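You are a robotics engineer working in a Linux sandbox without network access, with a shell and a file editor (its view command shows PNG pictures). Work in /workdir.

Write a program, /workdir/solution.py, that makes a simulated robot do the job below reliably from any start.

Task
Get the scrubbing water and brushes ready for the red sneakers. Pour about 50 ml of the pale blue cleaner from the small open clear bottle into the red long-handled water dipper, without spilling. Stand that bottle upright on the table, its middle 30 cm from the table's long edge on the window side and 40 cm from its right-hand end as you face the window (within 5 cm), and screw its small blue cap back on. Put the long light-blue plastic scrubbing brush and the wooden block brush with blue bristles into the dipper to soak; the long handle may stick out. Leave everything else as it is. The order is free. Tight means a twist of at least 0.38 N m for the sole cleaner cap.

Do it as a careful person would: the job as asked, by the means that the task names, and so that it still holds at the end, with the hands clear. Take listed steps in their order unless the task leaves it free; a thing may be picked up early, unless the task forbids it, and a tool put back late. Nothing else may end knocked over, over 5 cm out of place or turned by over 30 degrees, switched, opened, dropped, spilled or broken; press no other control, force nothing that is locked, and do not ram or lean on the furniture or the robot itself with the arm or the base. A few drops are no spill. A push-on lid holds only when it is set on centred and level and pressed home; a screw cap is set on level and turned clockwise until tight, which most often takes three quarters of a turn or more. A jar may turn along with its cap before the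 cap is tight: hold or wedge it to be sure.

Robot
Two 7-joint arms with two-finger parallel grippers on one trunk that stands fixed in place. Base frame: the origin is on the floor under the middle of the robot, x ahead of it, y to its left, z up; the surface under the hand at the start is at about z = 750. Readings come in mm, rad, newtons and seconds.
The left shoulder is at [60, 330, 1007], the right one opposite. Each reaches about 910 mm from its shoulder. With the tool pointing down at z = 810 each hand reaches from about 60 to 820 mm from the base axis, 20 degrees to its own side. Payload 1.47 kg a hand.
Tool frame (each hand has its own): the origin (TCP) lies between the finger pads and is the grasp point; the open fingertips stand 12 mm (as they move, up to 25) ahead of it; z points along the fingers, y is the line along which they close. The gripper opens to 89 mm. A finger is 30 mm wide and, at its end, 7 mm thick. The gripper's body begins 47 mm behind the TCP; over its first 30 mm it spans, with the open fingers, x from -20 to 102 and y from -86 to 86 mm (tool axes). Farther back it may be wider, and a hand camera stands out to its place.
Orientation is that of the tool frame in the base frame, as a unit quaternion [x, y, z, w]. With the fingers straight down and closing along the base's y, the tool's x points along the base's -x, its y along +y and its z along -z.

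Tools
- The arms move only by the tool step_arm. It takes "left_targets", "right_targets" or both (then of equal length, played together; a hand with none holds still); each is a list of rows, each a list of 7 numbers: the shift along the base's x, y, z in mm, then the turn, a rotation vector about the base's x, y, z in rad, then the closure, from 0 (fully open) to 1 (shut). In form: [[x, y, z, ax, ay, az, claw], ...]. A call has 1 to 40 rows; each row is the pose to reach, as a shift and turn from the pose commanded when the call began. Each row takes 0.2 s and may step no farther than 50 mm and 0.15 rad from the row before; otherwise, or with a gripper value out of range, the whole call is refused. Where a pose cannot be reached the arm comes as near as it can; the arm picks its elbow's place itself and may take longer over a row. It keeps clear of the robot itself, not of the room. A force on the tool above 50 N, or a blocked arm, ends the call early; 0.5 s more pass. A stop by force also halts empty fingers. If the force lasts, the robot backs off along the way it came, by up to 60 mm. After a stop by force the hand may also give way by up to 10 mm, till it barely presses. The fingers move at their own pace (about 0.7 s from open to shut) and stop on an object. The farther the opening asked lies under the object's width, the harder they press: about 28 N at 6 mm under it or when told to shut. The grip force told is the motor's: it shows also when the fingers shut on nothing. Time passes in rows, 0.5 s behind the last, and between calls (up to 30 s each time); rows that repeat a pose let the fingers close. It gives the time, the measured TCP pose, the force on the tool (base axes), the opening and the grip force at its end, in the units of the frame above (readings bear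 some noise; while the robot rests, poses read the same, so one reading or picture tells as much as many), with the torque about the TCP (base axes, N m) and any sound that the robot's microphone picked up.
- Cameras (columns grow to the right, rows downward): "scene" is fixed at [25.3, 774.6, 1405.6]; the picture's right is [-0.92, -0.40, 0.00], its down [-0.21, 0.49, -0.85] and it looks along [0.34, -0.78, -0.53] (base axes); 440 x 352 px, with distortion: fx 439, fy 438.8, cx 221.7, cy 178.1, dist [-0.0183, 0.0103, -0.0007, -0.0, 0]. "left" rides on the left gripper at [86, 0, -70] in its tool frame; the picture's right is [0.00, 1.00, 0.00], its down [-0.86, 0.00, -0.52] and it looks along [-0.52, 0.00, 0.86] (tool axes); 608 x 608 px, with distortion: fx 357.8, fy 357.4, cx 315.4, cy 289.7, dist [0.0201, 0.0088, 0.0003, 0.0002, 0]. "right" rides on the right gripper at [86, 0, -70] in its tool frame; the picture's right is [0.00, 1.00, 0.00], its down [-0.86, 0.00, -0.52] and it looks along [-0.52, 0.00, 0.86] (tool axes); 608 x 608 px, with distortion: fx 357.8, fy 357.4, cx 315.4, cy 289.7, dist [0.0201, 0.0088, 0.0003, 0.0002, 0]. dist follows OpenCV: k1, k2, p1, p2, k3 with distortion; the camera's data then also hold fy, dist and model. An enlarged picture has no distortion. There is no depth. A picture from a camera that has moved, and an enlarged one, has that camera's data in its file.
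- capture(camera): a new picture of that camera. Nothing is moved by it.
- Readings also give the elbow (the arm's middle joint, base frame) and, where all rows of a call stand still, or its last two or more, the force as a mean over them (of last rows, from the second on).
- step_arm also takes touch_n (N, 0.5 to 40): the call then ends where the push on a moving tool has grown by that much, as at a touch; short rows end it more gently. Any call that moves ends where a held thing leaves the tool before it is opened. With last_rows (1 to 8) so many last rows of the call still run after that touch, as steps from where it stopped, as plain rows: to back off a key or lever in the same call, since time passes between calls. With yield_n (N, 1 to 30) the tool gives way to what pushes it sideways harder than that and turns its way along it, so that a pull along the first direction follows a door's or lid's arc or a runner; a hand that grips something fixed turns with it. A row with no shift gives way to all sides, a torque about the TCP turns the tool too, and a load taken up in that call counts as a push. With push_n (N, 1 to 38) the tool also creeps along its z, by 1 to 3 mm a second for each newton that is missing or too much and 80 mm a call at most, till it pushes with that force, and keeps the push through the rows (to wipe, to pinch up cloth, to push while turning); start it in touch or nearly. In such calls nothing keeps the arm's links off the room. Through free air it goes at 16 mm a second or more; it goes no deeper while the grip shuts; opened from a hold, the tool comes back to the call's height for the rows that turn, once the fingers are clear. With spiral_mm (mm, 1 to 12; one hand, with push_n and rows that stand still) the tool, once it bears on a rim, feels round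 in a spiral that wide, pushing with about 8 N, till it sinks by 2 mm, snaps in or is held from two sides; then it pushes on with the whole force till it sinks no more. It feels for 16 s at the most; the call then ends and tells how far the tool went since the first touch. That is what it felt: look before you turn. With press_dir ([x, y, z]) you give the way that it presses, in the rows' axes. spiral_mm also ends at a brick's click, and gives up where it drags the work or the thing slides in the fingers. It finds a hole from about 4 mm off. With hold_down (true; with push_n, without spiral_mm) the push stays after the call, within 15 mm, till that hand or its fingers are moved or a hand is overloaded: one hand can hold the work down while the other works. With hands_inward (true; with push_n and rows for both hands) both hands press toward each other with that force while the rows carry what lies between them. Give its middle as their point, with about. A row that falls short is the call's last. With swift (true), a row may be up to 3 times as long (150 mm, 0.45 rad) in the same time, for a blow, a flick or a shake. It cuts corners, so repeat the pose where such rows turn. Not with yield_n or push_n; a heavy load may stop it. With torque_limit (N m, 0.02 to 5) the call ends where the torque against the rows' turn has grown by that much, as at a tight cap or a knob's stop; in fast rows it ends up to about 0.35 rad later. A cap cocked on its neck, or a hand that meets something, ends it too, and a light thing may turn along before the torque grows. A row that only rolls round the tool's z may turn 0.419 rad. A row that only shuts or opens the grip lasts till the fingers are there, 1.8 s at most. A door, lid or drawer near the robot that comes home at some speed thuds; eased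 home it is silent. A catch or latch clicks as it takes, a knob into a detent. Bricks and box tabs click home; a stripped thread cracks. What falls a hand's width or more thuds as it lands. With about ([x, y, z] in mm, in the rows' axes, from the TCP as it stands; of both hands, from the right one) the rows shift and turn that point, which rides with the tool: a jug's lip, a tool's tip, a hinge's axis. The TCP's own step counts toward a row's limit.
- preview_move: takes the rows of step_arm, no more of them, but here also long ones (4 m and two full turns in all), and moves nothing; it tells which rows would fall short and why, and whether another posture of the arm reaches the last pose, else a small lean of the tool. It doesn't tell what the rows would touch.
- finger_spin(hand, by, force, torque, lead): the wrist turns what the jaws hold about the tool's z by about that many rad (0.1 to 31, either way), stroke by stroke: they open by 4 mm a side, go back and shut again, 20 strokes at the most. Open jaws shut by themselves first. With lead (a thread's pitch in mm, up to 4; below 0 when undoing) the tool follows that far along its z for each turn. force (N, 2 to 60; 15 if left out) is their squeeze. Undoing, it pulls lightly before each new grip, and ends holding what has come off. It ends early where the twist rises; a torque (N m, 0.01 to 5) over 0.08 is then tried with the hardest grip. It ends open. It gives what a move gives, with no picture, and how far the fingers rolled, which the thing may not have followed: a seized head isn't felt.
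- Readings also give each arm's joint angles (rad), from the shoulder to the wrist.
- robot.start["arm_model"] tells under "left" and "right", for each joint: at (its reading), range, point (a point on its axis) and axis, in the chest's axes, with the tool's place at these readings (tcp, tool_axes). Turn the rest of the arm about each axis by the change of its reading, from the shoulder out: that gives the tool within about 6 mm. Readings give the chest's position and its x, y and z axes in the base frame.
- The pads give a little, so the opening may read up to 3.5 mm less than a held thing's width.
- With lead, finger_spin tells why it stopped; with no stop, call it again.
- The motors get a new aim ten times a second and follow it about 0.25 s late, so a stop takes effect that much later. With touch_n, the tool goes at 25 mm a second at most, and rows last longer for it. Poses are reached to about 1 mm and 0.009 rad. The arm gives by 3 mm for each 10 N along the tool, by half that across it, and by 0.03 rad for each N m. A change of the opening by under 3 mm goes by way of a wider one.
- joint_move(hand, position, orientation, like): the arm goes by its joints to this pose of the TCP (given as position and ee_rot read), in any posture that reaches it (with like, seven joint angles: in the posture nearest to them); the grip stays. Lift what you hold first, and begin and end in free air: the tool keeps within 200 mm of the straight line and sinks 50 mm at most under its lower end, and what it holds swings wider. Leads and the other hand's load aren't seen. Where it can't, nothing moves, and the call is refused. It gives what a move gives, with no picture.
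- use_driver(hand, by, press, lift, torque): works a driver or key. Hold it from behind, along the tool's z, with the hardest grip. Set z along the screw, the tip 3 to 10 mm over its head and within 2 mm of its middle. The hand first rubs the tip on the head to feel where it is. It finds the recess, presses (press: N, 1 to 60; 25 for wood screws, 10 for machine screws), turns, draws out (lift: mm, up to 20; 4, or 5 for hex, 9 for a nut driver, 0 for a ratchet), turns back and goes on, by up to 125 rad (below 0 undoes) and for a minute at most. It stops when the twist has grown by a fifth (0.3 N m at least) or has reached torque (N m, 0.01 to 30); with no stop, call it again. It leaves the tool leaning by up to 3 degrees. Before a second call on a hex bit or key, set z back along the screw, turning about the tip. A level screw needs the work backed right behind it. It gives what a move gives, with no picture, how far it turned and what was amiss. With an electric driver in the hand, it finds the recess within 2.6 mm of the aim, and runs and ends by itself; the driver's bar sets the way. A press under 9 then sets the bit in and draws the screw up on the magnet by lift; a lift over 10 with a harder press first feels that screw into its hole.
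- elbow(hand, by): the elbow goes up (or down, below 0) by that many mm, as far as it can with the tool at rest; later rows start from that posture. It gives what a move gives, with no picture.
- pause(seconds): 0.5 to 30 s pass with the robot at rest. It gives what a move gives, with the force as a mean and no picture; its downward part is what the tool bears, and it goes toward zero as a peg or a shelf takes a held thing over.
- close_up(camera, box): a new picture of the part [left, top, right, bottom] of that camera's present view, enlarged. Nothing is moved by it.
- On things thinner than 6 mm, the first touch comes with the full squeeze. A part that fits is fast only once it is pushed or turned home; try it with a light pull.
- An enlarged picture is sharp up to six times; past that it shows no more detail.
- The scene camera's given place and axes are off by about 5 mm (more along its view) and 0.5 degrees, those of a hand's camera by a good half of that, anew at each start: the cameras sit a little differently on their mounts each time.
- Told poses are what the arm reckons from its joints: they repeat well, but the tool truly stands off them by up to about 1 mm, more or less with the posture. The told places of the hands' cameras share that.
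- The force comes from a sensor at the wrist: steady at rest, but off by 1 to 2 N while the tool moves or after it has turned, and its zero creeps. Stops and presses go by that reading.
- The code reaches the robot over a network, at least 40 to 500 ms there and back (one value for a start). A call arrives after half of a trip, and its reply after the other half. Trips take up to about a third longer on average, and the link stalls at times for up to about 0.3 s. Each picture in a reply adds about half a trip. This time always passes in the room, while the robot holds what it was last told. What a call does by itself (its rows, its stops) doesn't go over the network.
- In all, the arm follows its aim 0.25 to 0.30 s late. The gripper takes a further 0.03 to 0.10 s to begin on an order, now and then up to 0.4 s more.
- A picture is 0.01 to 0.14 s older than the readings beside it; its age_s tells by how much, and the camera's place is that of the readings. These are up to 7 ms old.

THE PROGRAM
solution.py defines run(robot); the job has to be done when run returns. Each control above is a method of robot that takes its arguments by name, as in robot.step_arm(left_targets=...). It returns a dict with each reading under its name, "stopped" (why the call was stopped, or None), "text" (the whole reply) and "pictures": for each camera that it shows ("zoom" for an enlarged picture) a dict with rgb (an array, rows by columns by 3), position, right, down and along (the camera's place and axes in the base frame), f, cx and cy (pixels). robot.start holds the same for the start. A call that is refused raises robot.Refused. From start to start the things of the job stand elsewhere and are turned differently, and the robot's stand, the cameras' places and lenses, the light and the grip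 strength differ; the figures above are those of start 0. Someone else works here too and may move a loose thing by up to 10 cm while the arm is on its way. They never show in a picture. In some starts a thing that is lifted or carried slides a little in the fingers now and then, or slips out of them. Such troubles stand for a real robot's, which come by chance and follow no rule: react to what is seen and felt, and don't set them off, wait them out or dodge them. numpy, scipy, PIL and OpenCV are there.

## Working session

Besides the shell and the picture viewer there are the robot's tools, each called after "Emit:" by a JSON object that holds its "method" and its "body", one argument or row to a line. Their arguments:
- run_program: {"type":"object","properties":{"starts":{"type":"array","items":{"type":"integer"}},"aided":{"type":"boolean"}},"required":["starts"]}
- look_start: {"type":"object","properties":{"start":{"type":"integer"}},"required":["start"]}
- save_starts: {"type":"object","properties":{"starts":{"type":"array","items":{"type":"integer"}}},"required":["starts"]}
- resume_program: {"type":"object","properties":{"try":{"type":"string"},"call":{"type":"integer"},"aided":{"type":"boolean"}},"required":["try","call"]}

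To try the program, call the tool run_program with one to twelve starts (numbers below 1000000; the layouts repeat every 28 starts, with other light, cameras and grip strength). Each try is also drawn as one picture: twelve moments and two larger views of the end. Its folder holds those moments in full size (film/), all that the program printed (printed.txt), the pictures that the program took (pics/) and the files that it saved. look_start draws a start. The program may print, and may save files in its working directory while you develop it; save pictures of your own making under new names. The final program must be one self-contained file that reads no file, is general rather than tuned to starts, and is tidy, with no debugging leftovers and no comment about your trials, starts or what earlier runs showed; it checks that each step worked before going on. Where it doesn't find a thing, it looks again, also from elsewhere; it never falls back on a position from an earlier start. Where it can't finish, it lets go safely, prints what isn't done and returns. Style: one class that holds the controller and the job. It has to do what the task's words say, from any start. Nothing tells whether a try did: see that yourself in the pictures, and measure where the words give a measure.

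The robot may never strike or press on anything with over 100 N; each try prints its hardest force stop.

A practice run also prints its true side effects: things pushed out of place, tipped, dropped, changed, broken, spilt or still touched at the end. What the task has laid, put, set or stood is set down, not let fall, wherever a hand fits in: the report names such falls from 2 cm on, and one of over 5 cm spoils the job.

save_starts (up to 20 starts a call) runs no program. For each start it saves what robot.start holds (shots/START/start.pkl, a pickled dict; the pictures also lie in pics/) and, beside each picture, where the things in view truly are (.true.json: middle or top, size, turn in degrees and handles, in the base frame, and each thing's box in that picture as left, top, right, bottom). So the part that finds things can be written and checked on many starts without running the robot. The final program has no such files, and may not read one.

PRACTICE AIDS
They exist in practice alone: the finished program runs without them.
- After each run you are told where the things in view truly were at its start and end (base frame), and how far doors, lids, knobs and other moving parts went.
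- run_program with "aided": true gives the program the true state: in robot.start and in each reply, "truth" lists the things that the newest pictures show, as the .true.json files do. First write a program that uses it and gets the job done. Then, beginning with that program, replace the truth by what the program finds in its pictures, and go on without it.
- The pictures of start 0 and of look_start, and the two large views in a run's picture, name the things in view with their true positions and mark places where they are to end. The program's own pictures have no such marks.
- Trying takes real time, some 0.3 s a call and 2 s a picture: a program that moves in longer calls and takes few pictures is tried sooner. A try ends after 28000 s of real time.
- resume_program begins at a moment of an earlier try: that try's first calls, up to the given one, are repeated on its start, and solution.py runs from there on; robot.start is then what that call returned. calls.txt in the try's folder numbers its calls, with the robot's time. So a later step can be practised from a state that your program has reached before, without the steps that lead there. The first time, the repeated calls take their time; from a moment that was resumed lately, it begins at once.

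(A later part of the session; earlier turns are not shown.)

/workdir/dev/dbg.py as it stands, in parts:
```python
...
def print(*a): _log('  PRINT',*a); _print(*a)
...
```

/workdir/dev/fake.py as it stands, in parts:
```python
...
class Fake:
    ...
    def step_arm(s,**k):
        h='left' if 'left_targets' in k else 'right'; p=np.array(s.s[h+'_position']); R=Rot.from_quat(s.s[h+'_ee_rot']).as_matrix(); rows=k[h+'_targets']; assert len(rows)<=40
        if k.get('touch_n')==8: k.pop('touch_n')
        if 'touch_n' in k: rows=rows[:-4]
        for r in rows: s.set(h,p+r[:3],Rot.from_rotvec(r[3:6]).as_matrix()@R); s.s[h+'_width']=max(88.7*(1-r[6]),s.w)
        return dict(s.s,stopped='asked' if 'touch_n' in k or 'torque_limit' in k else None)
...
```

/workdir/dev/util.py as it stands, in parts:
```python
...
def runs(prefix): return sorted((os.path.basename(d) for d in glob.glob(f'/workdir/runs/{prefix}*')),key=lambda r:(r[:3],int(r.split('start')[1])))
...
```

View /workdir/dev/v.png

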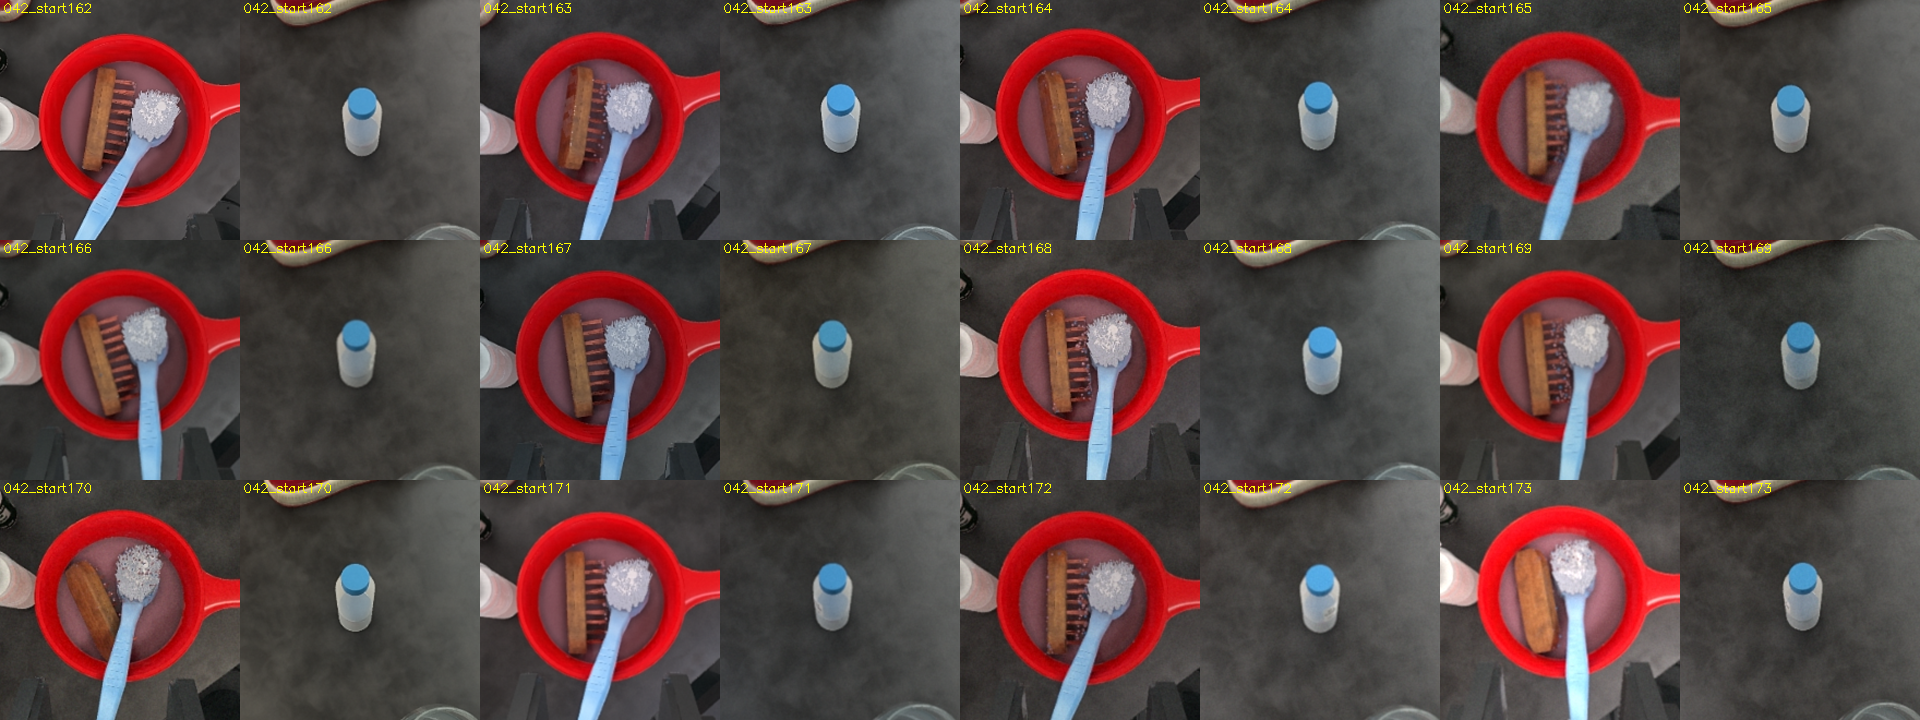

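```bash
cd /workdir/dev; cat > ../solution.py <<'E'
import numpy as np
from scipy.spatial.transform import Rotation
def run(robot):
    o=robot.start; R0=Rotation.from_quat(o['right_ee_rot'])
    print(o['stopped'])
    for k in range(5):
        print(o['right_position'],o['right_width'],round(np.degrees((Rotation.from_quat(o['right_ee_rot'])*R0.inv()).as_rotvec()[2]),1),o['right_ft_torque'])
        if abs(o['right_ft_torque'][2])>0.45: break
        o=robot.step_arm(right_targets=[[0,0,0,0,0,-0.015,1]]*3)
E
```

```text
(no output)
```

Emit:
{"method": "resume_program", "body": {
  "try": "042_start168",
  "call": 106
}}

```text
start 168: the program ran to its end; ended at 196 s after 5 calls; force stops 0; side effects: sole cleaner is still touched; sole cleaner/cap is still touched; picture: runs/043_start168/film.png
truly, at the start (base frame, mm): sole cleaner bottle middle [637.0, -106.0, 808.0], turned 133.0 degrees; red water dipper middle [368.0, -41.0, 812.0], turned -125.0 degrees; right table top top [606.0, -380.0, 750.0], turned -90.0 degrees; blue scrubbing brush middle [389.0, 197.0, 765.0], turned -111.0 degrees; blue-bristled block brush middle [295.0, 120.0, 771.0], turned -90.0 degrees; soap pump middle [499.0, 102.0, 912.0], slid to -0.0 (shut 0.0, open 10.0); pump top middle [498.0, 106.0, 823.0], turned -90.0 degrees; white spray cap middle [589.0, 68.0, 867.0], turned -102.0 degrees; white cleaner spray button middle [592.0, 111.0, 856.0], slid to -0.0 (shut 0.0, open 4.0); soap pump bottle middle [498.0, 106.0, 813.0], turned -90.0 degrees; clear spray cap middle [592.0, 111.0, 848.0], turned -90.0 degrees
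truly, at the end (base frame, mm): sole cleaner bottle middle [656.0, -224.0, 808.0], turned 103.0 degrees; red water dipper middle [368.0, -41.0, 812.0], turned -125.0 degrees; right table top top [606.0, -380.0, 750.0], turned -90.0 degrees; blue scrubbing brush middle [389.0, 197.0, 765.0], turned -111.0 degrees; blue-bristled block brush middle [295.0, 120.0, 771.0], turned -90.0 degrees; sole cleaner cap middle [655.0, -224.0, 862.0], turned 179.0 degrees; glass jar middle [665.0, -415.0, 836.0], turned -90.0 degrees; left red sneaker middle [754.0, 6.0, 834.0], turned 5.0 degrees; phone middle [396.0, -352.0, 755.0], turned -95.0 degrees; waterproofing spray can middle [589.0, 68.0, 805.0], turned -102.0 degrees; white spray cap middle [589.0, 68.0, 867.0], turned -102.0 degrees; clear spray cap middle [592.0, 111.0, 848.0], turned -90.0 degrees; white cleaner spray middle [592.0, 111.0, 798.0], turned -90.0 degrees; white cleaner spray button middle [592.0, 111.0, 856.0], slid to -0.0 (shut 0.0, open 4.0); small spray bottle trigger middle [839.0, -521.0, 930.0], turned to -0.0 degrees (shut 0.0, open 20.0); soap pump bottle middle [498.0, 106.0, 813.0], turned -90.0 degrees
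truly, parts that move: soap pump slides from 0 (shut) to 10 (open) mm: -0 at the start, -0 to -0 on the way, -0 at the end; white cleaner spray button slides from 0 (shut) to 4 (open) mm: -0 at the start, -0 to -0 on the way, -0 at the end; small spray bottle trigger turns from 0 (shut) to 20 (open) degrees: -0 at the start, -0 to -0 on the way, -0 at the end
stopped in row 3 (right hand): the torque grew by the amount asked; the commanded pose is now the measured one
[653.1, -222.2, 877.8] 29.5 0.0 [0.0, 0.09, -0.32]
[653.4, -222.4, 877.9] 29.5 -0.3 [0.0, 0.05, -0.21]
[653.4, -222.8, 877.9] 29.5 -0.8 [0.0, 0.05, -0.04]
[653.4, -223.4, 877.8] 29.5 -1.7 [-0.07, 0.05, 0.24]
[653.6, -223.7, 877.8] 29.5 -2.1 [-0.07, 0.01, 0.36]
```

```bash
cd /workdir/dev; cp solution_042.py ../solution.py; md5sum ../solution.py ../runs/042_start173/solution.py
```

```text
de3707d62d92cb52261a2441df4b5e67  ../solution.py
de3707d62d92cb52261a2441df4b5e67  ../runs/042_start173/solution.py
```

```bash
cd /workdir/dev; python3 - <<'E'
from util import *
import re
for r in runs('039')+runs('032'):
    L=[l for l in open(f'/workdir/runs/{r}/trace.txt') if re.search('screw_cap|twist_cap',l)]
    o=[]
    for l in L[-9:]:
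        tz=float(re.search(r'T \[.*?, .*?, (.*?)\]',l).group(1)); w=float(re.search(r' w (\S+)',l).group(1))
        o.append('%s%5.2f'%('S' if 'STOP' in l else 'o' if w>35 else 'g',tz))
    print(r,' '.join(o),re.search(r' w \S+ (\S+)',L[-2]).group(1))
E
cat > ../solution.py <<'E'
import numpy as np
from scipy.spatial.transform import Rotation
def run(robot):
    o=robot.step_arm(right_targets=[[0,0,0,0,0,0,0.53]]); print('open',o['right_ft_torque'][2])
    o=robot.step_arm(right_targets=[[0,0,0,0,0,0,1]]); R0=Rotation.from_quat(o['right_ee_rot']); s=[]
    for k in range(9):
        s.append('%.1f:%.2f'%(np.degrees((Rotation.from_quat(o['right_ee_rot'])*R0.inv()).as_rotvec()[2]),o['right_ft_torque'][2]))
        if abs(o['right_ft_torque'][2])>0.75: break
        o=robot.step_arm(right_targets=[[0,0,0,0,0,-0.012,1]]*3)
    print(*s)
E
```

```text
039_start150 o 0.00 g 0.00 S 0.01 o 0.00 o 0.00 o 0.00 g 0.02 S-0.27 o 0.00 27.8
039_start151 o-0.01 g-0.02 S-0.06 o-0.01 o-0.01 o 0.00 g 0.00 S-0.44 o 0.00 28.7
039_start152 o 0.00 g-0.01 S 0.07 o-0.01 o 0.00 o 0.00 g 0.00 S-0.39 o 0.00 27.8
039_start153 o 0.00 g 0.01 S 0.09 o 0.01 o 0.00 o 0.01 g 0.02 S-0.30 o 0.00 27.9
039_start154 o 0.00 g 0.00 S 0.06 o 0.01 o 0.00 o 0.02 g 0.02 S-0.47 o 0.00 27.1
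039_start155 o-0.01 g 0.01 S-0.12 o 0.00 o 0.00 o 0.02 g 0.01 S-0.48 o 0.00 27.9
039_start156 o-0.01 g-0.01 S 0.05 o-0.02 o-0.01 o-0.01 g 0.00 S-0.49 o 0.00 27.9
039_start157 o 0.00 g 0.00 S-0.05 o 0.00 o 0.00 o-0.01 g 0.00 S-0.41 o 0.00 27.8
039_start158 o 0.00 g 0.00 S-0.01 o 0.00 o 0.00 o 0.00 g 0.00 S-0.39 o 0.00 27.6
039_start159 o-0.01 g-0.01 S 0.03 o-0.02 o-0.01 o-0.01 g 0.00 S-0.31 o-0.01 28.0
039_start160 o 0.00 g 0.00 S-0.16 o-0.01 o 0.00 o-0.01 g-0.01 S-0.27 o 0.00 28.0
039_start161 o-0.01 g 0.00 S-0.05 o-0.02 o-0.02 o-0.02 g 0.00 S-0.34 o-0.02 28.2
032_start102 o-0.01 g-0.02 S-0.04 o 0.00 o 0.00 o 0.00 g 0.02 S-0.31 o 0.00 27.8
032_start107 o 0.00 g-0.02 S-0.01 o 0.01 o 0.01 o 0.00 g-0.01 S-0.22 o 0.00 28.1
032_start116 o 0.00 g 0.00 S-0.15 o 0.00 o 0.00 o 0.00 g 0.00 S-0.38 o 0.00 27.7
032_start129 o 0.00 g 0.02 S 0.07 o 0.00 o 0.00 o 0.01 g 0.01 S-0.50 o 0.01 27.6
032_start132 o 0.02 g 0.02 S 0.07 o 0.01 o 0.01 o 0.02 g 0.01 S-0.35 o 0.01 28.0
032_start133 o 0.00 g 0.00 S-0.03 o 0.00 o 0.00 o-0.01 g 0.00 S-0.42 o 0.00 27.6
032_start134 o 0.00 g 0.01 S 0.09 o 0.01 o 0.01 o 0.02 g 0.01 S-0.38 o 0.00 27.9
032_start135 o-0.01 g-0.01 S-0.06 o 0.00 o 0.00 o-0.01 g 0.00 S-0.39 o 0.00 28.2
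032_start136 o 0.02 g 0.01 S-0.06 o 0.01 o 0.01 o 0.01 g 0.01 S-0.43 o 0.01 27.6
032_start137 o 0.01 g-0.01 S-0.09 o 0.00 o-0.01 o 0.00 g-0.05 S-0.23 o 0.00 28.2
```

Emit:
{"method": "resume_program", "body": {
  "try": "042_start168",
  "call": 106
}}

```text
start 168: the program ran to its end; ended at 203 s after 11 calls; force stops 0; side effects: sole cleaner is still touched; sole cleaner/cap is still touched; picture: runs/044_start168/film.png
truly, at the start (base frame, mm): sole cleaner bottle middle [637.0, -106.0, 808.0], turned 133.0 degrees; red water dipper middle [368.0, -41.0, 812.0], turned -125.0 degrees; right table top top [606.0, -380.0, 750.0], turned -90.0 degrees; blue scrubbing brush middle [389.0, 197.0, 765.0], turned -111.0 degrees; blue-bristled block brush middle [295.0, 120.0, 771.0], turned -90.0 degrees; soap pump middle [499.0, 102.0, 912.0], slid to -0.0 (shut 0.0, open 10.0); pump top middle [498.0, 106.0, 823.0], turned -90.0 degrees; white spray cap middle [589.0, 68.0, 867.0], turned -102.0 degrees; white cleaner spray button middle [592.0, 111.0, 856.0], slid to -0.0 (shut 0.0, open 4.0); soap pump bottle middle [498.0, 106.0, 813.0], turned -90.0 degrees; clear spray cap middle [592.0, 111.0, 848.0], turned -90.0 degrees
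truly, at the end (base frame, mm): sole cleaner bottle middle [656.0, -224.0, 808.0], turned 103.0 degrees; red water dipper middle [368.0, -41.0, 812.0], turned -125.0 degrees; right table top top [606.0, -380.0, 750.0], turned -90.0 degrees; blue scrubbing brush middle [389.0, 197.0, 765.0], turned -111.0 degrees; blue-bristled block brush middle [295.0, 120.0, 771.0], turned -90.0 degrees; sole cleaner cap middle [656.0, -224.0, 862.0], turned 176.0 degrees; glass jar middle [665.0, -415.0, 836.0], turned -90.0 degrees; left red sneaker middle [754.0, 6.0, 834.0], turned 5.0 degrees; phone middle [396.0, -352.0, 755.0], turned -95.0 degrees; waterproofing spray can middle [589.0, 68.0, 805.0], turned -102.0 degrees; white spray cap middle [589.0, 68.0, 867.0], turned -102.0 degrees; clear spray cap middle [592.0, 111.0, 848.0], turned -90.0 degrees; white cleaner spray middle [592.0, 111.0, 798.0], turned -90.0 degrees; white cleaner spray button middle [592.0, 111.0, 856.0], slid to -0.0 (shut 0.0, open 4.0); small spray bottle trigger middle [839.0, -521.0, 930.0], turned to -0.0 degrees (shut 0.0, open 20.0); soap pump bottle middle [498.0, 106.0, 813.0], turned -90.0 degrees
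truly, parts that move: soap pump slides from 0 (shut) to 10 (open) mm: -0 at the start, -0 to -0 on the way, -0 at the end; white cleaner spray button slides from 0 (shut) to 4 (open) mm: -0 at the start, -0 to -0 on the way, -0 at the end; small spray bottle trigger turns from 0 (shut) to 20 (open) degrees: -0 at the start, -0 to -0 on the way, -0 at the end
open 0.0
0.0:0.01 -0.5:0.12 -1.0:0.32 -1.3:0.41 -1.8:0.58 -2.2:0.65 -3.0:0.69 -3.7:0.70 -4.4:0.70
```

```bash
cd /workdir; cp dev/solution_042.py solution.py; cmp solution.py runs/042_start173/solution.py && echo identical; tail -4 solution.py
```

```text
identical


def run(robot):
    Job(robot).run()
```

```bash
cd /workdir && md5sum solution.py runs/042_start173/solution.py && python3 -m py_compile solution.py && echo compiles
```

```text
de3707d62d92cb52261a2441df4b5e67  solution.py
de3707d62d92cb52261a2441df4b5e67  runs/042_start173/solution.py
compiles
```

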